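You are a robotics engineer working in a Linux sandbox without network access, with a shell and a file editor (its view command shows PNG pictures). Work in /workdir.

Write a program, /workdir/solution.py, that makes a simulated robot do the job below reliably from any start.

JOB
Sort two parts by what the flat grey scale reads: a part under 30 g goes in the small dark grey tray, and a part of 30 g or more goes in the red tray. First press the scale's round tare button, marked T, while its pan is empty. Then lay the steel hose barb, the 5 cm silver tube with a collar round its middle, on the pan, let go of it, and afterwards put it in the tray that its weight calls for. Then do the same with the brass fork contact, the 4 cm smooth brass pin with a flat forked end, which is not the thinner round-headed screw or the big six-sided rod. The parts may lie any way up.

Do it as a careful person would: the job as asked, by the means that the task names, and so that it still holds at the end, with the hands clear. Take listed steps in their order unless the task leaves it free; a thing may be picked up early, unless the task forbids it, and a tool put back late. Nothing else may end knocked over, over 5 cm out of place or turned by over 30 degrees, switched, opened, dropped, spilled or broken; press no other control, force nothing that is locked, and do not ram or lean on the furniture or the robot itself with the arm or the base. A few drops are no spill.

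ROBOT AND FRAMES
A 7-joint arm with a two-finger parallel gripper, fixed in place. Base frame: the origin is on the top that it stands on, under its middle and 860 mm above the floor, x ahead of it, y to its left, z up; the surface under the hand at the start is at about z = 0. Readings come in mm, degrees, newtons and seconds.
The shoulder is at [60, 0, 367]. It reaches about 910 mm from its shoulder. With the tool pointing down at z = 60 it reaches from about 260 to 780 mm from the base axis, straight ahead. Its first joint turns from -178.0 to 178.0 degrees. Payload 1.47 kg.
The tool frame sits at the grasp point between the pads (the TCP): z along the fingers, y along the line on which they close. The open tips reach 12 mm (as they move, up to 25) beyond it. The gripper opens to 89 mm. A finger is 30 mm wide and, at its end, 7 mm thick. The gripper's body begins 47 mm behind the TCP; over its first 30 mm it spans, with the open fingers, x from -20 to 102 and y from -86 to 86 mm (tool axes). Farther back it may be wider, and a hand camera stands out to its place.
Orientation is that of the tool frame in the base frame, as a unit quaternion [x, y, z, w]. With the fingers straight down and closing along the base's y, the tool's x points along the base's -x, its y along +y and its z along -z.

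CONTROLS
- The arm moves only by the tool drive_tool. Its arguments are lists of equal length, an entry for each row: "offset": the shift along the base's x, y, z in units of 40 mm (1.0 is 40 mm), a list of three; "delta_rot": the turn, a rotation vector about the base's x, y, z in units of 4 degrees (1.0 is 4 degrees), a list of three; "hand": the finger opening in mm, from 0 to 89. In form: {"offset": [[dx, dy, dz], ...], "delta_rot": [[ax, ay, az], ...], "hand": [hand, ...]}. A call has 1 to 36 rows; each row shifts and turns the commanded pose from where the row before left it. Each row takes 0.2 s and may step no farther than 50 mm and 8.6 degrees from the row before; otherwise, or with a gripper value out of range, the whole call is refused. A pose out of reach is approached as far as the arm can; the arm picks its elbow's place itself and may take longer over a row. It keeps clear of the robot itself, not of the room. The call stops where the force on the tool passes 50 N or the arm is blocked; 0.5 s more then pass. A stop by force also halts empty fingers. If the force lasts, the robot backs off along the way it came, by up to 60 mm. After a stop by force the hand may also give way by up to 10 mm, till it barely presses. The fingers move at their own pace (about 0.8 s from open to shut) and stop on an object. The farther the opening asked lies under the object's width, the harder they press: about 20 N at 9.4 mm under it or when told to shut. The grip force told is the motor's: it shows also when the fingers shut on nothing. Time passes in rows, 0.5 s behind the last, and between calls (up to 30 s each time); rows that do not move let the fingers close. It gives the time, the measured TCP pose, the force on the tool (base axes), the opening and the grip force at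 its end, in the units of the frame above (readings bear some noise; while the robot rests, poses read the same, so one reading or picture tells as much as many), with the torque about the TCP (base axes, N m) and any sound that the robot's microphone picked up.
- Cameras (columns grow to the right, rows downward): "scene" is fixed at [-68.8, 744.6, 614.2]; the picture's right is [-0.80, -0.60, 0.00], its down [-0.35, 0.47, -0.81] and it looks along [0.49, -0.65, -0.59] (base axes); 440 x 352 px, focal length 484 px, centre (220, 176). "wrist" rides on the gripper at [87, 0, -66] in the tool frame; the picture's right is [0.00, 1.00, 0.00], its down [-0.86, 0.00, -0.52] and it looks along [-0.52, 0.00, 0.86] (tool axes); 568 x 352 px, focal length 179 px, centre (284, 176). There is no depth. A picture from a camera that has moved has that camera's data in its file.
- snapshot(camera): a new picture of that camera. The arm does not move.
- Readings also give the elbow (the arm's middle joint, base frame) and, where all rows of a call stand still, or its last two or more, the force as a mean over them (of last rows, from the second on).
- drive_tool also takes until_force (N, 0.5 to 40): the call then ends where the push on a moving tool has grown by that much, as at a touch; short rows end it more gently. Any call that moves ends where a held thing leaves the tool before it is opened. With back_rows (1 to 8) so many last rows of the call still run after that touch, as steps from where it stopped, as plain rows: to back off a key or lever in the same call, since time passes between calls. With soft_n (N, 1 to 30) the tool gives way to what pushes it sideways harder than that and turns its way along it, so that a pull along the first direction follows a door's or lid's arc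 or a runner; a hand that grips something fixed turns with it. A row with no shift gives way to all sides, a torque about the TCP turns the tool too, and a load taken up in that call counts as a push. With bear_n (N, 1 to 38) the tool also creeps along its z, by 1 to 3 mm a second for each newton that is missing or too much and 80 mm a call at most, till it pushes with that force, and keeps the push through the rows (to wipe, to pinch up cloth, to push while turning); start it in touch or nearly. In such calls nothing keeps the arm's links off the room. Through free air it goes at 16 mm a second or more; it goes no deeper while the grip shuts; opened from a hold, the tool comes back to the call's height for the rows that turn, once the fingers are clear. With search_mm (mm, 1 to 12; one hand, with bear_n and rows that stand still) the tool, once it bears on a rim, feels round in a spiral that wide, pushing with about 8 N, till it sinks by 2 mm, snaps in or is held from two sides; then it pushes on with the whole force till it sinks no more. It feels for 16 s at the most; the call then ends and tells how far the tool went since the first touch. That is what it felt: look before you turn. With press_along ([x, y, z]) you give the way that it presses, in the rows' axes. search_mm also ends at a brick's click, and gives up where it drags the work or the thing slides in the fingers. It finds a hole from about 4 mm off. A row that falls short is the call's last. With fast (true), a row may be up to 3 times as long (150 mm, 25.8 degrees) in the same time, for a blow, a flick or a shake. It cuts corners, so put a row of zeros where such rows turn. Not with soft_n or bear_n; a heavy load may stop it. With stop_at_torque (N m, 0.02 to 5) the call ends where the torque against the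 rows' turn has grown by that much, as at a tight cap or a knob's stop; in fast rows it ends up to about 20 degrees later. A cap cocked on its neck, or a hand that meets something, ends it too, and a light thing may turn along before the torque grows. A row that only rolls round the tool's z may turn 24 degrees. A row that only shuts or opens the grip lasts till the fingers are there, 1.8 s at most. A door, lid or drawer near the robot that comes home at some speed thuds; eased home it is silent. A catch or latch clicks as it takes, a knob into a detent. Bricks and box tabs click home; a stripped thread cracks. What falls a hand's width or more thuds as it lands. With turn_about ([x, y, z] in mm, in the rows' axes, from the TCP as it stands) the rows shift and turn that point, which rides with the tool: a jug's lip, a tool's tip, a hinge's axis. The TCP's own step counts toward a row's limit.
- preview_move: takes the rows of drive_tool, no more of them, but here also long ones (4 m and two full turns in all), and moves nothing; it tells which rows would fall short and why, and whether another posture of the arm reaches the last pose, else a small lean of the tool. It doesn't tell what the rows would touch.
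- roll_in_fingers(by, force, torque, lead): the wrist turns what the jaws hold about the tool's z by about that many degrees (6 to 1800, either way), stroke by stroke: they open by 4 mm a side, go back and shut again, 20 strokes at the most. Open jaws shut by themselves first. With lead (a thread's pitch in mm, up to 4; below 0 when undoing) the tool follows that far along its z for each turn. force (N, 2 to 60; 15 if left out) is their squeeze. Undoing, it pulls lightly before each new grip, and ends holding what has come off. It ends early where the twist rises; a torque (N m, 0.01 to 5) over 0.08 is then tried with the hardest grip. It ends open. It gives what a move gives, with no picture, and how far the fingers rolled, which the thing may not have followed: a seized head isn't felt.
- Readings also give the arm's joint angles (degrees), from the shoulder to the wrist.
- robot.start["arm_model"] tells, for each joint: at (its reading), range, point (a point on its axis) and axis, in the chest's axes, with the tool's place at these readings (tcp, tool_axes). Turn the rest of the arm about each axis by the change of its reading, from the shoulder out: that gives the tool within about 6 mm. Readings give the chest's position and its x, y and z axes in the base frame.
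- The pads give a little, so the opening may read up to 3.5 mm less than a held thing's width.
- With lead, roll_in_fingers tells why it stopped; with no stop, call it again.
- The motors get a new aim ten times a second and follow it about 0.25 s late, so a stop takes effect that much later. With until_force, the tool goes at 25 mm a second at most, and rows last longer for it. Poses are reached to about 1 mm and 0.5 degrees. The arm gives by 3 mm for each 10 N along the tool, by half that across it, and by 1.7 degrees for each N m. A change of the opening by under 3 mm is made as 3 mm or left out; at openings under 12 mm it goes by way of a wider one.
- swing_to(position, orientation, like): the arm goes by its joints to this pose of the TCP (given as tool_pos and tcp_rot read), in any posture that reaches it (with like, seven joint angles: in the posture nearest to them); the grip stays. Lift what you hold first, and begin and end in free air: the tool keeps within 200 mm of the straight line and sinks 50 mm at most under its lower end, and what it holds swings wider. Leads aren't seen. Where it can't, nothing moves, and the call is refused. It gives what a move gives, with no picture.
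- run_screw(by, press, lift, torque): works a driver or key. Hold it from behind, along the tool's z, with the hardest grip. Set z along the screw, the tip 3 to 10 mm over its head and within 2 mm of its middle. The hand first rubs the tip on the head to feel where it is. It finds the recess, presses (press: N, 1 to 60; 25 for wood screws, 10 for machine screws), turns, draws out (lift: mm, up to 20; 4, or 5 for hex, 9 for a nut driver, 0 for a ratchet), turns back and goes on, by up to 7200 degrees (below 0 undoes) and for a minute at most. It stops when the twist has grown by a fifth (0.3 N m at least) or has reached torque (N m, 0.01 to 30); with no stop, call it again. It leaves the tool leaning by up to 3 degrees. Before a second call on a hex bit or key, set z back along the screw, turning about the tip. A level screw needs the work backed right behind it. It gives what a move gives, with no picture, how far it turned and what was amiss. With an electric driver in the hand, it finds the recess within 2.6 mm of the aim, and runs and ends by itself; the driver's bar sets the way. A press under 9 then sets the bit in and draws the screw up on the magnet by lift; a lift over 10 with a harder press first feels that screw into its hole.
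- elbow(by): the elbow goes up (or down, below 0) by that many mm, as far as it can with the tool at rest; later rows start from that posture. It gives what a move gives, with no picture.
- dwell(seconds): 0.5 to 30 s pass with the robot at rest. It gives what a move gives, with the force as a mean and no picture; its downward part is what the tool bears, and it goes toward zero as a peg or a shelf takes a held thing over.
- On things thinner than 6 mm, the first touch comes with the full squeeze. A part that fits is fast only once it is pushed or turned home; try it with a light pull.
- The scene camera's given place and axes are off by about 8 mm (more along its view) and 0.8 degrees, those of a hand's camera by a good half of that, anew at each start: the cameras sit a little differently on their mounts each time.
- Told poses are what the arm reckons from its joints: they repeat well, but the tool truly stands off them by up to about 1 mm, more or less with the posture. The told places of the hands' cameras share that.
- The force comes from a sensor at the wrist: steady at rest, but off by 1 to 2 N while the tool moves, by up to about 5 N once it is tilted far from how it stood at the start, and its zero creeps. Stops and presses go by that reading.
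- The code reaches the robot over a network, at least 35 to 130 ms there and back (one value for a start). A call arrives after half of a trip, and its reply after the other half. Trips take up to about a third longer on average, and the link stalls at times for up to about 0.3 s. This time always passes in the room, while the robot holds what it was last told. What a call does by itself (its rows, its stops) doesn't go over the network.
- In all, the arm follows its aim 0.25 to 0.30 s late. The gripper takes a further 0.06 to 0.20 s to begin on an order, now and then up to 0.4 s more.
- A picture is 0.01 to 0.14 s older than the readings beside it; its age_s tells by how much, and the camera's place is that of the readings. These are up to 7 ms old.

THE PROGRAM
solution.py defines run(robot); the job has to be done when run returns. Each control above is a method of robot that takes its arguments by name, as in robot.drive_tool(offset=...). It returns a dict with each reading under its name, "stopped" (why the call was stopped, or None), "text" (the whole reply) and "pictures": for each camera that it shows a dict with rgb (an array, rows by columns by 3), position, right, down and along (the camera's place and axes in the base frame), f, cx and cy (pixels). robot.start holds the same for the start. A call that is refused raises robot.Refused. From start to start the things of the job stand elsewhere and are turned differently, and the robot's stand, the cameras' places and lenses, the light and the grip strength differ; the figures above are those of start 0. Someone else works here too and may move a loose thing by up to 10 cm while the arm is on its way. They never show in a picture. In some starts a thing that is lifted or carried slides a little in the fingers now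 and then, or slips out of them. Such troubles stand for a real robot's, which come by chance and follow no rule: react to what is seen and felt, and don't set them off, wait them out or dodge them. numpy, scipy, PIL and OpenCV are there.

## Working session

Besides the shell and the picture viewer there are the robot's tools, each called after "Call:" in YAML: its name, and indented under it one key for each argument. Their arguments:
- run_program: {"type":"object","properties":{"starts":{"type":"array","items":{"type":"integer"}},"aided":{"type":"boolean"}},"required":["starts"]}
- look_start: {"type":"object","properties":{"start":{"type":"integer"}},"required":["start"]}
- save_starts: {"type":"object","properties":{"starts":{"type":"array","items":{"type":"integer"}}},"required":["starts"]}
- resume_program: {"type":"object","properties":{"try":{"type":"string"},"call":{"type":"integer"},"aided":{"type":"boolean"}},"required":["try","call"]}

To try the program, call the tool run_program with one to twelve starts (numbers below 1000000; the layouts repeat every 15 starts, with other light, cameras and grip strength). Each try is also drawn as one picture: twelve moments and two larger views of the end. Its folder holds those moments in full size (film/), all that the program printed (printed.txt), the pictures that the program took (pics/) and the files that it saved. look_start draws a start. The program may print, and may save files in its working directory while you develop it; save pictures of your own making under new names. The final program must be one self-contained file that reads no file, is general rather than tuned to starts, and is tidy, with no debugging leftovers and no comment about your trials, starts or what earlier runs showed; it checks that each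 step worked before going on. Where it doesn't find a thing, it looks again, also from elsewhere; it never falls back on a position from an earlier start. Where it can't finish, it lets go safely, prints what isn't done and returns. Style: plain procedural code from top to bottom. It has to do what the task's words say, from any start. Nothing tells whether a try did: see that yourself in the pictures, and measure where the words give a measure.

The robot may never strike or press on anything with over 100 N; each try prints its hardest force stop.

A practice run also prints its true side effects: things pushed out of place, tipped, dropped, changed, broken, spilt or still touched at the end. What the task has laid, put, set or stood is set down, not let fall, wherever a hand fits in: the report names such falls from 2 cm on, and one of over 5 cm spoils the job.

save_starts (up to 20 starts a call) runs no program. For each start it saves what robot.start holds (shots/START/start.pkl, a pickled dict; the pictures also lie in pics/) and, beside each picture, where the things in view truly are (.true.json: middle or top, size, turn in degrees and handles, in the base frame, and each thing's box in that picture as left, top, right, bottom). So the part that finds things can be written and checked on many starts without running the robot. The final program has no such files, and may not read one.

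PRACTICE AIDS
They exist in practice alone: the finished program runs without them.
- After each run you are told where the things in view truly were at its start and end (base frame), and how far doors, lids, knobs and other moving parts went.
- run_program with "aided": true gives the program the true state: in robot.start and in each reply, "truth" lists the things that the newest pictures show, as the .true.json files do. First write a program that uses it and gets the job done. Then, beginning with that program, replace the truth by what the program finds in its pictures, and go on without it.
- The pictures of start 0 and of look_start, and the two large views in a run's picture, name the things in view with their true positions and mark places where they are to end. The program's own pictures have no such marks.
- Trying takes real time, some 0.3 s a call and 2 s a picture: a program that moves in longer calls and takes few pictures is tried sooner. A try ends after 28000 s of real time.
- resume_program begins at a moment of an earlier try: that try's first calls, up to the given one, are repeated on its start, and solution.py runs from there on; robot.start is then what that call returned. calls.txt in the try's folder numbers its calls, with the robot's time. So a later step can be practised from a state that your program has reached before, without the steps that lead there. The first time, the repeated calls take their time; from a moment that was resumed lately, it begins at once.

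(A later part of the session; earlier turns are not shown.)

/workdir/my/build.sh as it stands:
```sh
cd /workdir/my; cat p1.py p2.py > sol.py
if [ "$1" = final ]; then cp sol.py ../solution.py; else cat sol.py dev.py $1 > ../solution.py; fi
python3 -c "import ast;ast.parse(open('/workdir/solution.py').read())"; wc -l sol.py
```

```bash
cd /workdir; sh my/build.sh final; cp solution.py my/final_b.py; grep -c _say solution.py
```

```text
954 sol.py
0
```

Call:
run_program:
  starts: [153,154,155,156,157,158,159,160,161,162,163,164]

```text
start 153: the program ran to its end; ended at 234 s after 166 calls; force stops 0; side effects: none; picture: runs/032_start153/film.png
truly, at the start (base frame, mm): parts scale tare button middle [346.0, 482.0, 19.0], slid to -0.0 (shut 0.0, open 2.0); steel hose barb middle [357.0, 286.0, 9.0], turned -135.0 degrees; parts scale pan top [458.0, 447.0, 18.0], turned -135.0 degrees; count tray top [618.0, 205.0, 4.0], turned 135.0 degrees; brass fork contact middle [622.0, 396.0, 6.0], turned -135.0 degrees; reject tray top [429.0, 197.0, 4.0], turned -24.0 degrees; vice jaw middle [183.0, 382.0, 70.0], slid to 0.0 (shut 0.0, open 80.0); vice screw bar middle [131.0, 435.0, 46.0], turned to 0.0 degrees (shut 0.0, open 200.0); parts scale middle [445.0, 460.0, 9.0], turned -135.0 degrees; red tray for rejects middle [429.0, 197.0, 11.0], turned -24.0 degrees
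truly, at the end (base frame, mm): parts scale tare button middle [346.0, 482.0, 19.0], slid to -0.0 (shut 0.0, open 2.0); steel hose barb middle [611.0, 210.0, 13.0], turned -135.0 degrees; parts scale pan top [458.0, 447.0, 18.0], turned -135.0 degrees; count tray top [618.0, 205.0, 4.0], turned 135.0 degrees; brass fork contact middle [417.0, 201.0, 10.0], turned -118.0 degrees; reject tray top [429.0, 197.0, 4.0], turned -24.0 degrees; power switch of the dryer middle [567.0, 133.0, 150.0], turned to 9.0 degrees (shut 9.0, open -9.0); vice jaw middle [183.0, 382.0, 70.0], slid to 0.0 (shut 0.0, open 80.0); red tray for rejects middle [429.0, 197.0, 11.0], turned -24.0 degrees; threaded nickel sleeve middle [465.0, 203.0, 12.0], turned -4.0 degrees; parts scale middle [445.0, 460.0, 9.0], turned -135.0 degrees; heat dial of the dryer middle [462.0, 37.0, 155.0], turned to -90.0 degrees (shut -90.0, open 90.0); start key of the dryer middle [422.0, -19.0, 152.0], slid to -0.0 (shut 0.0, open 2.0); vice screw bar middle [131.0, 435.0, 46.0], turned to 0.0 degrees (shut 0.0, open 200.0); grey counting tray middle [618.0, 205.0, 9.0], turned 135.0 degrees; drawer of the parts dryer middle [515.0, 30.0, 59.0], slid to 0.0 (shut 0.0, open 160.0)
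truly, parts that move: parts scale tare button slides from 0 (shut) to 2 (open) mm: -0 at the start, -0 to 1.3 on the way, -0 at the end; vice jaw slides from 0 (shut) to 80 (open) mm: 0 at the start, 0 to 0 on the way, 0 at the end; vice screw bar turns from 0 (shut) to 200 (open) degrees: 0 at the start, 0 to 0 on the way, 0 at the end; power switch of the dryer turns from 9 (shut) to -9 (open) degrees: 9 at the start, 9 to 9 on the way, 9 at the end; heat dial of the dryer turns from -90 (shut) to 90 (open) degrees: -90 at the start, -90 to -90 on the way, -90 at the end; start key of the dryer slides from 0 (shut) to 2 (open) mm: -0 at the start, -0 to -0 on the way, -0 at the end; drawer of the parts dryer slides from 0 (shut) to 160 (open) mm: 0 at the start, 0 to 0 on the way, 0 at the end; zero key of the tester slides from 0 (shut) to 2 (open) mm: -0 at the start, -0 to -0 on the way, -0 at the end
The hose barb weighs 25 g.
The hose barb lies in the grey tray.
The fork contact weighs 36 g.
The fork contact lies in the red tray.

start 154: the program ran to its end; ended at 249 s after 179 calls; force stops 0; side effects: none; picture: runs/032_start154/film.png
truly, at the start (base frame, mm): parts scale tare button middle [310.0, 446.0, 19.0], slid to -0.0 (shut 0.0, open 2.0); steel hose barb middle [322.0, 251.0, 9.0], turned -135.0 degrees; parts scale pan top [423.0, 412.0, 18.0], turned -135.0 degrees; count tray top [383.0, 84.0, 4.0], turned -172.0 degrees; brass fork contact middle [587.0, 361.0, 6.0], turned -135.0 degrees; reject tray top [622.0, 191.0, 4.0], turned -116.0 degrees; parts dryer middle [540.0, -66.0, 103.0], turned -135.0 degrees; heat dial of the dryer middle [427.0, 1.0, 155.0], turned to -90.0 degrees (shut -90.0, open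 90.0); power switch of the dryer middle [532.0, 97.0, 150.0], turned to 9.0 degrees (shut 9.0, open -9.0); start key of the dryer middle [386.0, -54.0, 152.0], slid to -0.0 (shut 0.0, open 2.0); drawer of the parts dryer middle [479.0, -6.0, 59.0], slid to 0.0 (shut 0.0, open 160.0); grey counting tray middle [383.0, 84.0, 9.0], turned -172.0 degrees; parts dryer plug middle [840.0, -62.0, 170.0], turned -135.0 degrees; parts dryer cord middle [794.0, -56.0, 39.0]; red tray for rejects middle [622.0, 191.0, 11.0], turned -116.0 degrees; lever of the compression tester middle [819.0, 109.0, 335.0], turned to -0.0 degrees (shut 0.0, open 110.0)
truly, at the end (base frame, mm): parts scale tare button middle [310.0, 446.0, 19.0], slid to -0.0 (shut 0.0, open 2.0); steel hose barb middle [381.0, 84.0, 13.0], turned 11.0 degrees; parts scale pan top [423.0, 412.0, 18.0], turned -135.0 degrees; count tray top [383.0, 84.0, 4.0], turned -172.0 degrees; brass fork contact middle [629.0, 196.0, 10.0], turned 120.0 degrees; reject tray top [622.0, 191.0, 4.0], turned -116.0 degrees; power switch of the dryer middle [532.0, 97.0, 150.0], turned to 9.0 degrees (shut 9.0, open -9.0); parts scale middle [410.0, 424.0, 9.0], turned -135.0 degrees; heat dial of the dryer middle [427.0, 1.0, 155.0], turned to -90.0 degrees (shut -90.0, open 90.0); vice jaw middle [148.0, 347.0, 70.0], slid to 0.0 (shut 0.0, open 80.0); grey counting tray middle [383.0, 84.0, 9.0], turned -172.0 degrees; start key of the dryer middle [386.0, -54.0, 152.0], slid to -0.0 (shut 0.0, open 2.0); red tray for rejects middle [622.0, 191.0, 11.0], turned -116.0 degrees; zero key of the tester middle [770.0, 228.0, 217.0], slid to -0.0 (shut 0.0, open 2.0); threaded nickel sleeve middle [627.0, 155.0, 12.0], turned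 -96.0 degrees; drawer of the parts dryer middle [479.0, -6.0, 59.0], slid to 0.0 (shut 0.0, open 160.0)
truly, parts that move: parts scale tare button slides from 0 (shut) to 2 (open) mm: -0 at the start, -0 to 1.4 on the way, -0 at the end; heat dial of the dryer turns from -90 (shut) to 90 (open) degrees: -90 at the start, -90 to -90 on the way, -90 at the end; power switch of the dryer turns from 9 (shut) to -9 (open) degrees: 9 at the start, 9 to 9 on the way, 9 at the end; start key of the dryer slides from 0 (shut) to 2 (open) mm: -0 at the start, -0 to -0 on the way, -0 at the end; drawer of the parts dryer slides from 0 (shut) to 160 (open) mm: 0 at the start, 0 to 0 on the way, 0 at the end; lever of the compression tester turns from 0 (shut) to 110 (open) degrees: -0 at the start, -0 to -0 on the way, -0 at the end; ram of the tester slides from 0 (shut) to 76 (open) mm: -0 at the start, -0 to -0 on the way, -0 at the end; zero key of the tester slides from 0 (shut) to 2 (open) mm: -0 at the start, -0 to -0 on the way, -0 at the end
The hose barb weighs 25 g.
The hose barb lies in the grey tray.
Trying again: the fork contact slipped out of the fingers.
The fork contact weighs 36 g.
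The fork contact lies in the red tray.

start 155: the program ran to its end; ended at 225 s after 164 calls; force stops 0; side effects: none; picture: runs/032_start155/film.png
truly, at the start (base frame, mm): parts scale tare button middle [310.0, 446.0, 19.0], slid to -0.0 (shut 0.0, open 2.0); steel hose barb middle [322.0, 251.0, 9.0], turned -135.0 degrees; parts scale pan top [423.0, 412.0, 18.0], turned -135.0 degrees; count tray top [436.0, 128.0, 4.0], turned -159.0 degrees; brass fork contact middle [587.0, 361.0, 6.0], turned -135.0 degrees; reject tray top [597.0, 204.0, 4.0], turned -103.0 degrees; vice jaw middle [148.0, 347.0, 70.0], slid to 0.0 (shut 0.0, open 80.0); vice screw bar middle [95.0, 400.0, 46.0], turned to 0.0 degrees (shut 0.0, open 200.0); parts scale middle [410.0, 424.0, 9.0], turned -135.0 degrees; grey counting tray middle [436.0, 128.0, 9.0], turned -159.0 degrees; heat dial of the dryer middle [427.0, 1.0, 155.0], turned to -90.0 degrees (shut -90.0, open 90.0); power switch of the dryer middle [532.0, 97.0, 150.0], turned to 9.0 degrees (shut 9.0, open -9.0)
truly, at the end (base frame, mm): parts scale tare button middle [310.0, 446.0, 19.0], slid to -0.0 (shut 0.0, open 2.0); steel hose barb middle [442.0, 128.0, 13.0], turned -70.0 degrees; parts scale pan top [423.0, 412.0, 18.0], turned -135.0 degrees; count tray top [436.0, 128.0, 4.0], turned -159.0 degrees; brass fork contact middle [608.0, 226.0, 10.0], turned -97.0 degrees; reject tray top [597.0, 205.0, 4.0], turned -103.0 degrees; power switch of the dryer middle [532.0, 97.0, 150.0], turned to 9.0 degrees (shut 9.0, open -9.0); parts scale middle [410.0, 424.0, 9.0], turned -135.0 degrees; heat dial of the dryer middle [427.0, 1.0, 155.0], turned to -90.0 degrees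 (shut -90.0, open 90.0); grey counting tray middle [436.0, 128.0, 9.0], turned -159.0 degrees; vice jaw middle [148.0, 347.0, 70.0], slid to 0.0 (shut 0.0, open 80.0); red tray for rejects middle [597.0, 205.0, 11.0], turned -103.0 degrees; threaded nickel sleeve middle [610.0, 171.0, 12.0], turned -83.0 degrees; start key of the dryer middle [386.0, -54.0, 152.0], slid to -0.0 (shut 0.0, open 2.0); zero key of the tester middle [770.0, 228.0, 217.0], slid to -0.0 (shut 0.0, open 2.0); drawer of the parts dryer middle [479.0, -6.0, 59.0], slid to 0.0 (shut 0.0, open 160.0)
truly, parts that move: parts scale tare button slides from 0 (shut) to 2 (open) mm: -0 at the start, -0 to 1.4 on the way, -0 at the end; vice jaw slides from 0 (shut) to 80 (open) mm: 0 at the start, 0 to 0 on the way, 0 at the end; vice screw bar turns from 0 (shut) to 200 (open) degrees: 0 at the start, 0 to 0 on the way, 0 at the end; heat dial of the dryer turns from -90 (shut) to 90 (open) degrees: -90 at the start, -90 to -90 on the way, -90 at the end; power switch of the dryer turns from 9 (shut) to -9 (open) degrees: 9 at the start, 9 to 9 on the way, 9 at the end; start key of the dryer slides from 0 (shut) to 2 (open) mm: -0 at the start, -0 to -0 on the way, -0 at the end; zero key of the tester slides from 0 (shut) to 2 (open) mm: -0 at the start, -0 to -0 on the way, -0 at the end; drawer of the parts dryer slides from 0 (shut) to 160 (open) mm: 0 at the start, 0 to 0 on the way, 0 at the end
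The hose barb weighs 25 g.
The hose barb lies in the grey tray.
The fork contact weighs 36 g.
The fork contact lies in the red tray.

start 156: the program ran to its end; ended at 243 s after 166 calls; force stops 0; side effects: none; picture: runs/032_start156/film.png
truly, at the start (base frame, mm): parts scale tare button middle [275.0, 411.0, 19.0], slid to -0.0 (shut 0.0, open 2.0); steel hose barb middle [286.0, 215.0, 9.0], turned -135.0 degrees; parts scale pan top [387.0, 376.0, 18.0], turned -135.0 degrees; count tray top [325.0, 105.0, 4.0], turned -22.0 degrees; brass fork contact middle [551.0, 325.0, 6.0], turned -135.0 degrees; reject tray top [673.0, 65.0, 4.0], turned -63.0 degrees; power switch of the dryer middle [497.0, 62.0, 150.0], turned to 9.0 degrees (shut 9.0, open -9.0); heat dial of the dryer middle [392.0, -34.0, 155.0], turned to -90.0 degrees (shut -90.0, open 90.0); drawer of the parts dryer middle [444.0, -41.0, 59.0], slid to 0.0 (shut 0.0, open 160.0); parts dryer middle [505.0, -102.0, 103.0], turned -135.0 degrees; start key of the dryer middle [351.0, -89.0, 152.0], slid to -0.0 (shut 0.0, open 2.0); zero key of the tester middle [735.0, 193.0, 217.0], slid to -0.0 (shut 0.0, open 2.0); grey counting tray middle [325.0, 105.0, 9.0], turned -22.0 degrees; red tray for rejects middle [673.0, 65.0, 11.0], turned -63.0 degrees; ram of the tester middle [774.0, 159.0, 238.0], slid to -0.0 (shut 0.0, open 76.0); lever of the compression tester middle [784.0, 74.0, 335.0], turned to -0.0 degrees (shut 0.0, open 110.0)
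truly, at the end (base frame, mm): parts scale tare button middle [275.0, 411.0, 19.0], slid to -0.0 (shut 0.0, open 2.0); steel hose barb middle [321.0, 105.0, 13.0], turned -87.0 degrees; parts scale pan top [387.0, 376.0, 18.0], turned -135.0 degrees; count tray top [325.0, 105.0, 4.0], turned -22.0 degrees; brass fork contact middle [662.0, 71.0, 10.0], turned 121.0 degrees; reject tray top [673.0, 65.0, 4.0], turned -63.0 degrees; power switch of the dryer middle [497.0, 62.0, 150.0], turned to 9.0 degrees (shut 9.0, open -9.0); zero key of the tester middle [735.0, 193.0, 217.0], slid to -0.0 (shut 0.0, open 2.0); parts scale middle [375.0, 389.0, 9.0], turned -135.0 degrees; heat dial of the dryer middle [392.0, -34.0, 155.0], turned to -90.0 degrees (shut -90.0, open 90.0); grey counting tray middle [325.0, 105.0, 9.0], turned -22.0 degrees; ram of the tester middle [774.0, 159.0, 238.0], slid to -0.0 (shut 0.0, open 76.0); pen middle [648.0, 306.0, 5.0], turned -131.0 degrees; drawer of the parts dryer middle [444.0, -41.0, 59.0], slid to 0.0 (shut 0.0, open 160.0); start key of the dryer middle [351.0, -89.0, 152.0], slid to -0.0 (shut 0.0, open 2.0); vice jaw middle [113.0, 311.0, 70.0], slid to 0.0 (shut 0.0, open 80.0)
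truly, parts that move: parts scale tare button slides from 0 (shut) to 2 (open) mm: -0 at the start, -0 to 1.4 on the way, -0 at the end; power switch of the dryer turns from 9 (shut) to -9 (open) degrees: 9 at the start, 9 to 9 on the way, 9 at the end; heat dial of the dryer turns from -90 (shut) to 90 (open) degrees: -90 at the start, -90 to -90 on the way, -90 at the end; drawer of the parts dryer slides from 0 (shut) to 160 (open) mm: 0 at the start, 0 to 0 on the way, 0 at the end; start key of the dryer slides from 0 (shut) to 2 (open) mm: -0 at the start, -0 to -0 on the way, -0 at the end; zero key of the tester slides from 0 (shut) to 2 (open) mm: -0 at the start, -0 to -0 on the way, -0 at the end; ram of the tester slides from 0 (shut) to 76 (open) mm: -0 at the start, -0 to -0 on the way, -0 at the end; lever of the compression tester turns from 0 (shut) to 110 (open) degrees: -0 at the start, -0 to -0 on the way, -0 at the end
The hose barb weighs 25 g.
The hose barb lies in the grey tray.
The fork contact weighs 36 g.
The fork contact lies in the red tray.

start 157: the program ran to its end; ended at 276 s after 206 calls; force stops 0; side effects: none; picture: runs/032_start157/film.png
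truly, at the start (base frame, mm): parts scale tare button middle [275.0, 411.0, 19.0], slid to -0.0 (shut 0.0, open 2.0); steel hose barb middle [286.0, 215.0, 9.0], turned -135.0 degrees; parts scale pan top [387.0, 376.0, 18.0], turned -135.0 degrees; count tray top [334.0, 138.0, 4.0], turned 92.0 degrees; brass fork contact middle [551.0, 325.0, 6.0], turned -135.0 degrees; reject tray top [495.0, 191.0, 4.0], turned -176.0 degrees; vice jaw middle [113.0, 311.0, 70.0], slid to 0.0 (shut 0.0, open 80.0); vice screw bar middle [60.0, 364.0, 46.0], turned to 0.0 degrees (shut 0.0, open 200.0); parts scale middle [375.0, 389.0, 9.0], turned -135.0 degrees; grey counting tray middle [334.0, 138.0, 9.0], turned 92.0 degrees
truly, at the end (base frame, mm): parts scale tare button middle [275.0, 411.0, 19.0], slid to -0.0 (shut 0.0, open 2.0); steel hose barb middle [334.0, 137.0, 13.0], turned -9.0 degrees; parts scale pan top [387.0, 376.0, 18.0], turned -135.0 degrees; count tray top [334.0, 138.0, 4.0], turned 92.0 degrees; brass fork contact middle [509.0, 191.0, 10.0], turned -80.0 degrees; reject tray top [495.0, 191.0, 4.0], turned -176.0 degrees; power switch of the dryer middle [497.0, 62.0, 150.0], turned to 9.0 degrees (shut 9.0, open -9.0); parts scale middle [375.0, 389.0, 9.0], turned -135.0 degrees; threaded nickel sleeve middle [466.0, 169.0, 12.0], turned -156.0 degrees; red tray for rejects middle [495.0, 191.0, 11.0], turned -176.0 degrees; grey counting tray middle [334.0, 138.0, 9.0], turned 92.0 degrees; zero key of the tester middle [735.0, 193.0, 217.0], slid to -0.0 (shut 0.0, open 2.0); vice jaw middle [113.0, 311.0, 70.0], slid to 0.0 (shut 0.0, open 80.0); heat dial of the dryer middle [392.0, -34.0, 155.0], turned to -90.0 degrees (shut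 -90.0, open 90.0); pen middle [648.0, 306.0, 5.0], turned -131.0 degrees; start key of the dryer middle [351.0, -89.0, 152.0], slid to -0.0 (shut 0.0, open 2.0)
truly, parts that move: parts scale tare button slides from 0 (shut) to 2 (open) mm: -0 at the start, -0 to 1.4 on the way, -0 at the end; vice jaw slides from 0 (shut) to 80 (open) mm: 0 at the start, 0 to 0 on the way, 0 at the end; vice screw bar turns from 0 (shut) to 200 (open) degrees: 0 at the start, 0 to 0 on the way, 0 at the end; power switch of the dryer turns from 9 (shut) to -9 (open) degrees: 9 at the start, 9 to 9 on the way, 9 at the end; heat dial of the dryer turns from -90 (shut) to 90 (open) degrees: -90 at the start, -90 to -90 on the way, -90 at the end; zero key of the tester slides from 0 (shut) to 2 (open) mm: -0 at the start, -0 to -0 on the way, -0 at the end; start key of the dryer slides from 0 (shut) to 2 (open) mm: -0 at the start, -0 to -0 on the way, -0 at the end; drawer of the parts dryer slides from 0 (shut) to 160 (open) mm: 0 at the start, 0 to 0 on the way, 0 at the end
Trying again: the hose barb slipped out of the fingers.
Trying again: the hose barb slipped out of the fingers.
The hose barb weighs 25 g.
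Trying again: the grey tray doesn't show where it was.
The hose barb lies in the grey tray.
The fork contact weighs 36 g.
The fork contact lies in the red tray.

start 158: the program ran to its end; ended at 288 s after 203 calls; force stops 0; side effects: none; picture: runs/032_start158/film.png
truly, at the start (base frame, mm): parts scale tare button middle [346.0, 482.0, 19.0], slid to -0.0 (shut 0.0, open 2.0); steel hose barb middle [357.0, 286.0, 9.0], turned -135.0 degrees; parts scale pan top [458.0, 447.0, 18.0], turned -135.0 degrees; count tray top [454.0, 161.0, 4.0], turned 66.0 degrees; brass fork contact middle [622.0, 396.0, 6.0], turned -135.0 degrees; reject tray top [618.0, 229.0, 4.0], turned 148.0 degrees; start key of the dryer middle [422.0, -19.0, 152.0], slid to -0.0 (shut 0.0, open 2.0); heat dial of the dryer middle [462.0, 37.0, 155.0], turned to -90.0 degrees (shut -90.0, open 90.0); parts dryer middle [576.0, -31.0, 103.0], turned -135.0 degrees; drawer of the parts dryer middle [515.0, 30.0, 59.0], slid to 0.0 (shut 0.0, open 160.0); power switch of the dryer middle [567.0, 133.0, 150.0], turned to 9.0 degrees (shut 9.0, open -9.0); grey counting tray middle [454.0, 161.0, 9.0], turned 66.0 degrees; threaded nickel sleeve middle [582.0, 228.0, 12.0], turned 168.0 degrees; parts dryer plug middle [875.0, -27.0, 170.0], turned -135.0 degrees; red tray for rejects middle [618.0, 229.0, 11.0], turned 148.0 degrees; parts dryer cord middle [829.0, -20.0, 39.0]
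truly, at the end (base frame, mm): parts scale tare button middle [346.0, 482.0, 19.0], slid to -0.0 (shut 0.0, open 2.0); steel hose barb middle [290.0, 306.0, 9.0], turned 106.0 degrees; parts scale pan top [458.0, 447.0, 18.0], turned -135.0 degrees; count tray top [454.0, 161.0, 4.0], turned 66.0 degrees; brass fork contact middle [622.0, 396.0, 6.0], turned -135.0 degrees; reject tray top [618.0, 229.0, 4.0], turned 148.0 degrees; power switch of the dryer middle [567.0, 133.0, 150.0], turned to 9.0 degrees (shut 9.0, open -9.0); heat dial of the dryer middle [462.0, 37.0, 155.0], turned to -90.0 degrees (shut -90.0, open 90.0); vice jaw middle [183.0, 382.0, 70.0], slid to 0.0 (shut 0.0, open 80.0); grey counting tray middle [454.0, 161.0, 9.0], turned 66.0 degrees; parts scale middle [445.0, 460.0, 9.0], turned -135.0 degrees; threaded nickel sleeve middle [582.0, 228.0, 12.0], turned 168.0 degrees; start key of the dryer middle [422.0, -19.0, 152.0], slid to -0.0 (shut 0.0, open 2.0); red tray for rejects middle [618.0, 229.0, 11.0], turned 148.0 degrees; drawer of the parts dryer middle [515.0, 30.0, 59.0], slid to 0.0 (shut 0.0, open 160.0); vice screw bar middle [131.0, 435.0, 46.0], turned to 0.0 degrees (shut 0.0, open 200.0)
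truly, parts that move: parts scale tare button slides from 0 (shut) to 2 (open) mm: -0 at the start, -0 to 1.4 on the way, -0 at the end; start key of the dryer slides from 0 (shut) to 2 (open) mm: -0 at the start, -0 to -0 on the way, -0 at the end; heat dial of the dryer turns from -90 (shut) to 90 (open) degrees: -90 at the start, -90 to -90 on the way, -90 at the end; drawer of the parts dryer slides from 0 (shut) to 160 (open) mm: 0 at the start, 0 to 0 on the way, 0 at the end; power switch of the dryer turns from 9 (shut) to -9 (open) degrees: 9 at the start, 9 to 9 on the way, 9 at the end; lever of the compression tester turns from 0 (shut) to 110 (open) degrees: -0 at the start, -0 to -0 on the way, -0 at the end; zero key of the tester slides from 0 (shut) to 2 (open) mm: -0 at the start, -0 to -0 on the way, -0 at the end; ram of the tester slides from 0 (shut) to 76 (open) mm: -0 at the start, -0 to -0 on the way, -0 at the end
The hose barb weighs 25 g.
Trying again: the hose barb slipped out of the fingers.
Stopped: the hose barb was not found. Not done: weigh and sort the hose barb; weigh and sort the fork contact.

start 159: the program ran to its end; ended at 262 s after 176 calls; force stops 0; side effects: none; picture: runs/032_start159/film.png
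truly, at the start (base frame, mm): parts scale tare button middle [275.0, 411.0, 19.0], slid to -0.0 (shut 0.0, open 2.0); steel hose barb middle [286.0, 215.0, 9.0], turned -135.0 degrees; parts scale pan top [387.0, 376.0, 18.0], turned -135.0 degrees; count tray top [329.0, 40.0, 4.0], turned 42.0 degrees; brass fork contact middle [551.0, 325.0, 6.0], turned -135.0 degrees; reject tray top [523.0, 180.0, 4.0], turned 33.0 degrees; heat dial of the dryer middle [392.0, -34.0, 155.0], turned to -90.0 degrees (shut -90.0, open 90.0); start key of the dryer middle [351.0, -89.0, 152.0], slid to -0.0 (shut 0.0, open 2.0); power switch of the dryer middle [497.0, 62.0, 150.0], turned to 9.0 degrees (shut 9.0, open -9.0); parts dryer middle [505.0, -102.0, 103.0], turned -135.0 degrees; drawer of the parts dryer middle [444.0, -41.0, 59.0], slid to 0.0 (shut 0.0, open 160.0); bottom second small parts cabinet drawer middle [652.0, -145.0, 419.0], slid to 0.0 (shut 0.0, open 125.0); grey counting tray middle [329.0, 40.0, 9.0], turned 42.0 degrees; lever of the compression tester middle [784.0, 74.0, 335.0], turned to -0.0 degrees (shut 0.0, open 110.0); parts dryer plug middle [805.0, -97.0, 170.0], turned -135.0 degrees; red tray for rejects middle [523.0, 180.0, 11.0], turned 33.0 degrees
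truly, at the end (base frame, mm): parts scale tare button middle [275.0, 411.0, 19.0], slid to -0.0 (shut 0.0, open 2.0); steel hose barb middle [333.0, 41.0, 13.0], turned -50.0 degrees; parts scale pan top [387.0, 376.0, 18.0], turned -135.0 degrees; count tray top [329.0, 40.0, 4.0], turned 42.0 degrees; brass fork contact middle [516.0, 174.0, 10.0], turned -147.0 degrees; reject tray top [523.0, 180.0, 4.0], turned 33.0 degrees; power switch of the dryer middle [497.0, 62.0, 150.0], turned to 9.0 degrees (shut 9.0, open -9.0); parts scale middle [375.0, 389.0, 9.0], turned -135.0 degrees; threaded nickel sleeve middle [538.0, 213.0, 12.0], turned 53.0 degrees; red tray for rejects middle [523.0, 180.0, 11.0], turned 33.0 degrees; heat dial of the dryer middle [392.0, -34.0, 155.0], turned to -90.0 degrees (shut -90.0, open 90.0); vice jaw middle [113.0, 311.0, 70.0], slid to 0.0 (shut 0.0, open 80.0); pen middle [648.0, 306.0, 5.0], turned -131.0 degrees; grey counting tray middle [329.0, 40.0, 9.0], turned 42.0 degrees; start key of the dryer middle [351.0, -89.0, 152.0], slid to -0.0 (shut 0.0, open 2.0); drawer of the parts dryer middle [444.0, -41.0, 59.0], slid to 0.0 (shut 0.0, open 160.0)
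truly, parts that move: parts scale tare button slides from 0 (shut) to 2 (open) mm: -0 at the start, -0 to 1.4 on the way, -0 at the end; heat dial of the dryer turns from -90 (shut) to 90 (open) degrees: -90 at the start, -90 to -90 on the way, -90 at the end; start key of the dryer slides from 0 (shut) to 2 (open) mm: -0 at the start, -0 to -0 on the way, -0 at the end; power switch of the dryer turns from 9 (shut) to -9 (open) degrees: 9 at the start, 9 to 9 on the way, 9 at the end; drawer of the parts dryer slides from 0 (shut) to 160 (open) mm: 0 at the start, 0 to 0 on the way, 0 at the end; bottom second small parts cabinet drawer slides from 0 (shut) to 125 (open) mm: 0 at the start, 0 to 0 on the way, 0 at the end; lever of the compression tester turns from 0 (shut) to 110 (open) degrees: -0 at the start, -0 to -0 on the way, -0 at the end; zero key of the tester slides from 0 (shut) to 2 (open) mm: -0 at the start, -0 to -0 on the way, -0 at the end
Trying again: the hose barb doesn't show where it was.
The hose barb weighs 25 g.
The hose barb lies in the grey tray.
The fork contact weighs 36 g.
The fork contact lies in the red tray.

start 160: the program ran to its end; ended at 231 s after 174 calls; force stops 0; side effects: none; picture: runs/032_start160/film.png
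truly, at the start (base frame, mm): parts scale tare button middle [275.0, 411.0, 19.0], slid to -0.0 (shut 0.0, open 2.0); steel hose barb middle [286.0, 215.0, 9.0], turned -135.0 degrees; parts scale pan top [387.0, 376.0, 18.0], turned -135.0 degrees; count tray top [348.0, 164.0, 4.0], turned -21.0 degrees; brass fork contact middle [551.0, 325.0, 6.0], turned -135.0 degrees; reject tray top [556.0, 168.0, 4.0], turned 104.0 degrees; vice jaw middle [113.0, 311.0, 70.0], slid to 0.0 (shut 0.0, open 80.0); vice screw bar middle [60.0, 364.0, 46.0], turned to 0.0 degrees (shut 0.0, open 200.0); parts scale middle [375.0, 389.0, 9.0], turned -135.0 degrees; grey counting tray middle [348.0, 164.0, 9.0], turned -21.0 degrees
truly, at the end (base frame, mm): parts scale tare button middle [275.0, 411.0, 19.0], slid to -0.0 (shut 0.0, open 2.0); steel hose barb middle [350.0, 163.0, 13.0], turned 155.0 degrees; parts scale pan top [387.0, 376.0, 18.0], turned -135.0 degrees; count tray top [348.0, 164.0, 4.0], turned -21.0 degrees; brass fork contact middle [560.0, 156.0, 10.0], turned -89.0 degrees; reject tray top [556.0, 168.0, 4.0], turned 104.0 degrees; power switch of the dryer middle [497.0, 62.0, 150.0], turned to 9.0 degrees (shut 9.0, open -9.0); parts scale middle [375.0, 389.0, 9.0], turned -135.0 degrees; grey counting tray middle [348.0, 164.0, 9.0], turned -21.0 degrees; threaded nickel sleeve middle [529.0, 193.0, 12.0], turned 124.0 degrees; red tray for rejects middle [556.0, 168.0, 11.0], turned 104.0 degrees; heat dial of the dryer middle [392.0, -34.0, 155.0], turned to -90.0 degrees (shut -90.0, open 90.0); vice jaw middle [113.0, 311.0, 70.0], slid to 0.0 (shut 0.0, open 80.0); pen middle [648.0, 306.0, 5.0], turned -131.0 degrees; start key of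 the dryer middle [351.0, -89.0, 152.0], slid to -0.0 (shut 0.0, open 2.0); drawer of the parts dryer middle [444.0, -41.0, 59.0], slid to 0.0 (shut 0.0, open 160.0)
truly, parts that move: parts scale tare button slides from 0 (shut) to 2 (open) mm: -0 at the start, -0 to 1.4 on the way, -0 at the end; vice jaw slides from 0 (shut) to 80 (open) mm: 0 at the start, 0 to 0 on the way, 0 at the end; vice screw bar turns from 0 (shut) to 200 (open) degrees: 0 at the start, 0 to 0 on the way, 0 at the end; power switch of the dryer turns from 9 (shut) to -9 (open) degrees: 9 at the start, 9 to 9 on the way, 9 at the end; heat dial of the dryer turns from -90 (shut) to 90 (open) degrees: -90 at the start, -90 to -90 on the way, -90 at the end; start key of the dryer slides from 0 (shut) to 2 (open) mm: -0 at the start, -0 to -0 on the way, -0 at the end; drawer of the parts dryer slides from 0 (shut) to 160 (open) mm: 0 at the start, 0 to 0 on the way, 0 at the end; zero key of the tester slides from 0 (shut) to 2 (open) mm: -0 at the start, -0 to -0 on the way, -0 at the end
The hose barb weighs 25 g.
Trying again: the grey tray doesn't show where it was.
The hose barb lies in the grey tray.
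The fork contact weighs 36 g.
The fork contact lies in the red tray.

start 161: the program ran to its end; ended at 231 s after 163 calls; force stops 0; side effects: none; picture: runs/032_start161/film.png
truly, at the start (base frame, mm): parts scale tare button middle [310.0, 446.0, 19.0], slid to -0.0 (shut 0.0, open 2.0); steel hose barb middle [322.0, 251.0, 9.0], turned -135.0 degrees; parts scale pan top [423.0, 412.0, 18.0], turned -135.0 degrees; count tray top [468.0, 214.0, 4.0], turned -45.0 degrees; brass fork contact middle [587.0, 361.0, 6.0], turned -135.0 degrees; reject tray top [610.0, 183.0, 4.0], turned -136.0 degrees; heat dial of the dryer middle [427.0, 1.0, 155.0], turned to -90.0 degrees (shut -90.0, open 90.0); power switch of the dryer middle [532.0, 97.0, 150.0], turned to 9.0 degrees (shut 9.0, open -9.0); start key of the dryer middle [386.0, -54.0, 152.0], slid to -0.0 (shut 0.0, open 2.0); drawer of the parts dryer middle [479.0, -6.0, 59.0], slid to 0.0 (shut 0.0, open 160.0); grey counting tray middle [468.0, 214.0, 9.0], turned -45.0 degrees; parts dryer middle [540.0, -66.0, 103.0], turned -135.0 degrees; threaded nickel sleeve middle [603.0, 148.0, 12.0], turned -116.0 degrees; red tray for rejects middle [610.0, 183.0, 11.0], turned -136.0 degrees; vice jaw middle [148.0, 347.0, 70.0], slid to 0.0 (shut 0.0, open 80.0); parts scale middle [410.0, 424.0, 9.0], turned -135.0 degrees
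truly, at the end (base frame, mm): parts scale tare button middle [310.0, 446.0, 19.0], slid to -0.0 (shut 0.0, open 2.0); steel hose barb middle [473.0, 210.0, 13.0], turned -47.0 degrees; parts scale pan top [423.0, 412.0, 18.0], turned -135.0 degrees; count tray top [468.0, 214.0, 4.0], turned -45.0 degrees; brass fork contact middle [620.0, 190.0, 10.0], turned -86.0 degrees; reject tray top [610.0, 183.0, 4.0], turned -136.0 degrees; power switch of the dryer middle [532.0, 97.0, 150.0], turned to 9.0 degrees (shut 9.0, open -9.0); grey counting tray middle [468.0, 214.0, 9.0], turned -45.0 degrees; parts scale middle [410.0, 424.0, 9.0], turned -135.0 degrees; heat dial of the dryer middle [427.0, 1.0, 155.0], turned to -90.0 degrees (shut -90.0, open 90.0); vice jaw middle [148.0, 347.0, 70.0], slid to 0.0 (shut 0.0, open 80.0); red tray for rejects middle [610.0, 183.0, 11.0], turned -136.0 degrees; start key of the dryer middle [386.0, -54.0, 152.0], slid to -0.0 (shut 0.0, open 2.0); threaded nickel sleeve middle [603.0, 148.0, 12.0], turned -116.0 degrees; drawer of the parts dryer middle [479.0, -6.0, 59.0], slid to 0.0 (shut 0.0, open 160.0); pen middle [684.0, 342.0, 5.0], turned -131.0 degrees
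truly, parts that move: parts scale tare button slides from 0 (shut) to 2 (open) mm: -0 at the start, -0 to 1.4 on the way, -0 at the end; heat dial of the dryer turns from -90 (shut) to 90 (open) degrees: -90 at the start, -90 to -90 on the way, -90 at the end; power switch of the dryer turns from 9 (shut) to -9 (open) degrees: 9 at the start, 9 to 9 on the way, 9 at the end; start key of the dryer slides from 0 (shut) to 2 (open) mm: -0 at the start, -0 to -0 on the way, -0 at the end; drawer of the parts dryer slides from 0 (shut) to 160 (open) mm: 0 at the start, 0 to 0 on the way, 0 at the end; vice jaw slides from 0 (shut) to 80 (open) mm: 0 at the start, 0 to 0 on the way, 0 at the end; ram of the tester slides from 0 (shut) to 76 (open) mm: -0 at the start, -0 to -0 on the way, -0 at the end; vice screw bar turns from 0 (shut) to 200 (open) degrees: 0 at the start, 0 to 0 on the way, 0 at the end
The hose barb weighs 25 g.
The hose barb lies in the grey tray.
The fork contact weighs 36 g.
The fork contact lies in the red tray.

start 162: the program ran to its end; ended at 418 s after 351 calls; force stops 0; side effects: none; picture: runs/032_start162/film.png
truly, at the start (base frame, mm): parts scale tare button middle [275.0, 411.0, 19.0], slid to -0.0 (shut 0.0, open 2.0); steel hose barb middle [286.0, 215.0, 9.0], turned -135.0 degrees; parts scale pan top [387.0, 376.0, 18.0], turned -135.0 degrees; count tray top [298.0, 35.0, 4.0], turned -150.0 degrees; brass fork contact middle [551.0, 325.0, 6.0], turned -135.0 degrees; reject tray top [497.0, 248.0, 4.0], turned -129.0 degrees; power switch of the dryer middle [497.0, 62.0, 150.0], turned to 9.0 degrees (shut 9.0, open -9.0); threaded nickel sleeve middle [493.0, 212.0, 12.0], turned -109.0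 degrees; red tray for rejects middle [497.0, 248.0, 11.0], turned -129.0 degrees; zero key of the tester middle [735.0, 193.0, 217.0], slid to -0.0 (shut 0.0, open 2.0); heat dial of the dryer middle [392.0, -34.0, 155.0], turned to -90.0 degrees (shut -90.0, open 90.0); parts scale middle [375.0, 389.0, 9.0], turned -135.0 degrees; ram of the tester middle [774.0, 159.0, 238.0], slid to -0.0 (shut 0.0, open 76.0); pen middle [648.0, 306.0, 5.0], turned -131.0 degrees; drawer of the parts dryer middle [444.0, -41.0, 59.0], slid to 0.0 (shut 0.0, open 160.0); batch card middle [694.0, 253.0, 0.0], turned -131.0 degrees
truly, at the end (base frame, mm): parts scale tare button middle [275.0, 411.0, 19.0], slid to -0.0 (shut 0.0, open 2.0); parts scale pan top [387.0, 376.0, 18.0], turned -135.0 degrees; brass fork contact middle [551.0, 325.0, 6.0], turned -135.0 degrees; reject tray top [497.0, 248.0, 4.0], turned -129.0 degrees; parts scale middle [375.0, 389.0, 9.0], turned -135.0 degrees; power switch of the dryer middle [497.0, 62.0, 150.0], turned to 9.0 degrees (shut 9.0, open -9.0); red tray for rejects middle [497.0, 248.0, 11.0], turned -129.0 degrees; threaded nickel sleeve middle [493.0, 212.0, 12.0], turned -109.0 degrees; vice jaw middle [113.0, 311.0, 70.0], slid to 0.0 (shut 0.0, open 80.0); zero key of the tester middle [735.0, 193.0, 217.0], slid to -0.0 (shut 0.0, open 2.0); heat dial of the dryer middle [392.0, -34.0, 155.0], turned to -90.0 degrees (shut -90.0, open 90.0); pen middle [648.0, 306.0, 5.0], turned -131.0 degrees; grey counting tray middle [298.0, 35.0, 9.0], turned -150.0 degrees; vice screw bar middle [60.0, 364.0, 46.0], turned to 0.0 degrees (shut 0.0, open 200.0); ram of the tester middle [774.0, 159.0, 238.0], slid to -0.0 (shut 0.0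, open 76.0); batch card middle [694.0, 253.0, 0.0], turned -131.0 degrees
truly, parts that move: parts scale tare button slides from 0 (shut) to 2 (open) mm: -0 at the start, -0 to 1.4 on the way, -0 at the end; power switch of the dryer turns from 9 (shut) to -9 (open) degrees: 9 at the start, 9 to 9 on the way, 9 at the end; zero key of the tester slides from 0 (shut) to 2 (open) mm: -0 at the start, -0 to -0 on the way, -0 at the end; heat dial of the dryer turns from -90 (shut) to 90 (open) degrees: -90 at the start, -90 to -90 on the way, -90 at the end; ram of the tester slides from 0 (shut) to 76 (open) mm: -0 at the start, -0 to -0 on the way, -0 at the end; drawer of the parts dryer slides from 0 (shut) to 160 (open) mm: 0 at the start, 0 to 0 on the way, 0 at the end; start key of the dryer slides from 0 (shut) to 2 (open) mm: -0 at the start, -0 to -0 on the way, -0 at the end; lever of the compression tester turns from 0 (shut) to 110 (open) degrees: -0 at the start, -0 to -0 on the way, -0 at the end
Trying again: the hose barb doesn't show where it was.
The hose barb weighs 25 g.
The hose barb lies in the grey tray.
Trying again: the fingers met something on the way down to the fork contact.
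Trying again: the fingers met something on the way down to the fork contact.
Trying again: the fingers met something on the way down to the fork contact.
Trying again: the fingers met something on the way down to the fork contact.
Trying again: the fingers met something on the way down to the fork contact.
Trying again: the fingers met something on the way down to the fork contact.
Trying again: the fingers met something on the way down to the fork contact.
Trying again: the fingers met something on the way down to the fork contact.
Trying again: the fingers met something on the way down to the fork contact.
Trying again: the fingers met something on the way down to the fork contact.
Trying again: the fingers met something on the way down to the fork contact.
Trying again: the fingers met something on the way down to the fork contact.
Trying again: the fingers met something on the way down to the fork contact.
Trying again: the fingers met something on the way down to the fork contact.
Trying again: the fingers met something on the way down to the fork contact.
Trying again: the fingers met something on the way down to the fork contact.
Stopped: too many tries with the fork contact. Not done: weigh and sort the fork contact.

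start 163: the program ran to its end; ended at 243 s after 178 calls; force stops 0; side effects: none; picture: runs/032_start163/film.png
truly, at the start (base frame, mm): parts scale tare button middle [310.0, 446.0, 19.0], slid to -0.0 (shut 0.0, open 2.0); steel hose barb middle [322.0, 251.0, 9.0], turned -135.0 degrees; parts scale pan top [423.0, 412.0, 18.0], turned -135.0 degrees; count tray top [391.0, 145.0, 4.0], turned -89.0 degrees; brass fork contact middle [587.0, 361.0, 6.0], turned -135.0 degrees; reject tray top [503.0, 230.0, 4.0], turned 119.0 degrees; power switch of the dryer middle [532.0, 97.0, 150.0], turned to 9.0 degrees (shut 9.0, open -9.0); threaded nickel sleeve middle [471.0, 246.0, 12.0], turned 139.0 degrees; red tray for rejects middle [503.0, 230.0, 11.0], turned 119.0 degrees; heat dial of the dryer middle [427.0, 1.0, 155.0], turned to -90.0 degrees (shut -90.0, open 90.0); grey counting tray middle [391.0, 145.0, 9.0], turned -89.0 degrees; zero key of the tester middle [770.0, 228.0, 217.0], slid to -0.0 (shut 0.0, open 2.0); parts scale middle [410.0, 424.0, 9.0], turned -135.0 degrees; drawer of the parts dryer middle [479.0, -6.0, 59.0], slid to 0.0 (shut 0.0, open 160.0); start key of the dryer middle [386.0, -54.0, 152.0], slid to -0.0 (shut 0.0, open 2.0); ram of the tester middle [810.0, 195.0, 238.0], slid to -0.0 (shut 0.0, open 76.0)
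truly, at the end (base frame, mm): parts scale tare button middle [310.0, 446.0, 19.0], slid to -0.0 (shut 0.0, open 2.0); steel hose barb middle [392.0, 140.0, 13.0], turned -11.0 degrees; parts scale pan top [423.0, 412.0, 18.0], turned -135.0 degrees; count tray top [391.0, 145.0, 4.0], turned -89.0 degrees; brass fork contact middle [510.0, 222.0, 10.0], turned -131.0 degrees; reject tray top [503.0, 230.0, 4.0], turned 119.0 degrees; power switch of the dryer middle [532.0, 97.0, 150.0], turned to 9.0 degrees (shut 9.0, open -9.0); parts scale middle [410.0, 424.0, 9.0], turned -135.0 degrees; threaded nickel sleeve middle [471.0, 246.0, 12.0], turned 139.0 degrees; red tray for rejects middle [503.0, 230.0, 11.0], turned 119.0 degrees; vice jaw middle [148.0, 347.0, 70.0], slid to 0.0 (shut 0.0, open 80.0); grey counting tray middle [391.0, 145.0, 9.0], turned -89.0 degrees; heat dial of the dryer middle [427.0, 1.0, 155.0], turned to -90.0 degrees (shut -90.0, open 90.0); vice screw bar middle [95.0, 400.0, 46.0], turned to 0.0 degrees (shut 0.0, open 200.0); start key of the dryer middle [386.0, -54.0, 152.0], slid to -0.0 (shut 0.0, open 2.0); drawer of the parts dryer middle [479.0, -6.0, 59.0], slid to 0.0 (shut 0.0, open 160.0)
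truly, parts that move: parts scale tare button slides from 0 (shut) to 2 (open) mm: -0 at the start, -0 to 1.3 on the way, -0 at the end; power switch of the dryer turns from 9 (shut) to -9 (open) degrees: 9 at the start, 9 to 9 on the way, 9 at the end; heat dial of the dryer turns from -90 (shut) to 90 (open) degrees: -90 at the start, -90 to -90 on the way, -90 at the end; zero key of the tester slides from 0 (shut) to 2 (open) mm: -0 at the start, -0 to -0 on the way, -0 at the end; drawer of the parts dryer slides from 0 (shut) to 160 (open) mm: 0 at the start, 0 to 0 on the way, 0 at the end; start key of the dryer slides from 0 (shut) to 2 (open) mm: -0 at the start, -0 to -0 on the way, -0 at the end; ram of the tester slides from 0 (shut) to 76 (open) mm: -0 at the start, -0 to -0 on the way, -0 at the end; vice jaw slides from 0 (shut) to 80 (open) mm: 0 at the start, 0 to 0 on the way, 0 at the end
Trying again: the hose barb slipped out of the fingers.
The hose barb weighs 24 g.
The hose barb lies in the grey tray.
The fork contact weighs 36 g.
The fork contact lies in the red tray.

start 164: the program ran to its end; ended at 223 s after 164 calls; force stops 0; side effects: none; picture: runs/032_start164/film.png
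truly, at the start (base frame, mm): parts scale tare button middle [310.0, 517.0, 19.0], slid to -0.0 (shut 0.0, open 2.0); steel hose barb middle [322.0, 321.0, 9.0], turned -135.0 degrees; parts scale pan top [423.0, 482.0, 18.0], turned -135.0 degrees; count tray top [434.0, 198.0, 4.0], turned 56.0 degrees; brass fork contact middle [587.0, 431.0, 6.0], turned -135.0 degrees; reject tray top [545.0, 320.0, 4.0], turned 77.0 degrees; heat dial of the dryer middle [427.0, 72.0, 155.0], turned to -90.0 degrees (shut -90.0, open 90.0); start key of the dryer middle [386.0, 17.0, 152.0], slid to -0.0 (shut 0.0, open 2.0); power switch of the dryer middle [532.0, 168.0, 150.0], turned to 9.0 degrees (shut 9.0, open -9.0); drawer of the parts dryer middle [479.0, 65.0, 59.0], slid to 0.0 (shut 0.0, open 160.0); parts dryer middle [540.0, 4.0, 103.0], turned -135.0 degrees; grey counting tray middle [434.0, 198.0, 9.0], turned 56.0 degrees; red tray for rejects middle [545.0, 320.0, 11.0], turned 77.0 degrees; threaded nickel sleeve middle [532.0, 354.0, 12.0], turned 97.0 degrees; vice jaw middle [148.0, 417.0, 70.0], slid to 0.0 (shut 0.0, open 80.0); parts scale middle [410.0, 495.0, 9.0], turned -135.0 degrees
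truly, at the end (base frame, mm): parts scale tare button middle [310.0, 517.0, 19.0], slid to -0.0 (shut 0.0, open 2.0); steel hose barb middle [437.0, 200.0, 13.0], turned -67.0 degrees; parts scale pan top [423.0, 482.0, 18.0], turned -135.0 degrees; count tray top [434.0, 198.0, 4.0], turned 56.0 degrees; brass fork contact middle [544.0, 309.0, 10.0], turned -104.0 degrees; reject tray top [545.0, 320.0, 4.0], turned 77.0 degrees; power switch of the dryer middle [532.0, 168.0, 150.0], turned to 9.0 degrees (shut 9.0, open -9.0); heat dial of the dryer middle [427.0, 72.0, 155.0], turned to -90.0 degrees (shut -90.0, open 90.0); vice jaw middle [148.0, 417.0, 70.0], slid to 0.0 (shut 0.0, open 80.0); parts scale middle [410.0, 495.0, 9.0], turned -135.0 degrees; threaded nickel sleeve middle [532.0, 354.0, 12.0], turned 97.0 degrees; grey counting tray middle [434.0, 198.0, 9.0], turned 56.0 degrees; red tray for rejects middle [545.0, 320.0, 11.0], turned 77.0 degrees; start key of the dryer middle [386.0, 17.0, 152.0], slid to -0.0 (shut 0.0, open 2.0); vice screw bar middle [95.0, 470.0, 46.0], turned to 0.0 degrees (shut 0.0, open 200.0); drawer of the parts dryer middle [479.0, 65.0, 59.0], slid to 0.0 (shut 0.0, open 160.0)
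truly, parts that move: parts scale tare button slides from 0 (shut) to 2 (open) mm: -0 at the start, -0 to 1.4 on the way, -0 at the end; heat dial of the dryer turns from -90 (shut) to 90 (open) degrees: -90 at the start, -90 to -90 on the way, -90 at the end; start key of the dryer slides from 0 (shut) to 2 (open) mm: -0 at the start, -0 to -0 on the way, -0 at the end; power switch of the dryer turns from 9 (shut) to -9 (open) degrees: 9 at the start, 9 to 9 on the way, 9 at the end; drawer of the parts dryer slides from 0 (shut) to 160 (open) mm: 0 at the start, 0 to 0 on the way, 0 at the end; vice jaw slides from 0 (shut) to 80 (open) mm: 0 at the start, 0 to 0 on the way, 0 at the end; vice screw bar turns from 0 (shut) to 200 (open) degrees: 0 at the start, 0 to 0 on the way, 0 at the end; zero key of the tester slides from 0 (shut) to 2 (open) mm: -0 at the start, -0 to -0 on the way, -0 at the end
The hose barb weighs 25 g.
The hose barb lies in the grey tray.
The fork contact weighs 36 g.
The fork contact lies in the red tray.
```

```bash
cd /workdir; sh my/build.sh
```

```text
954 sol.py
```

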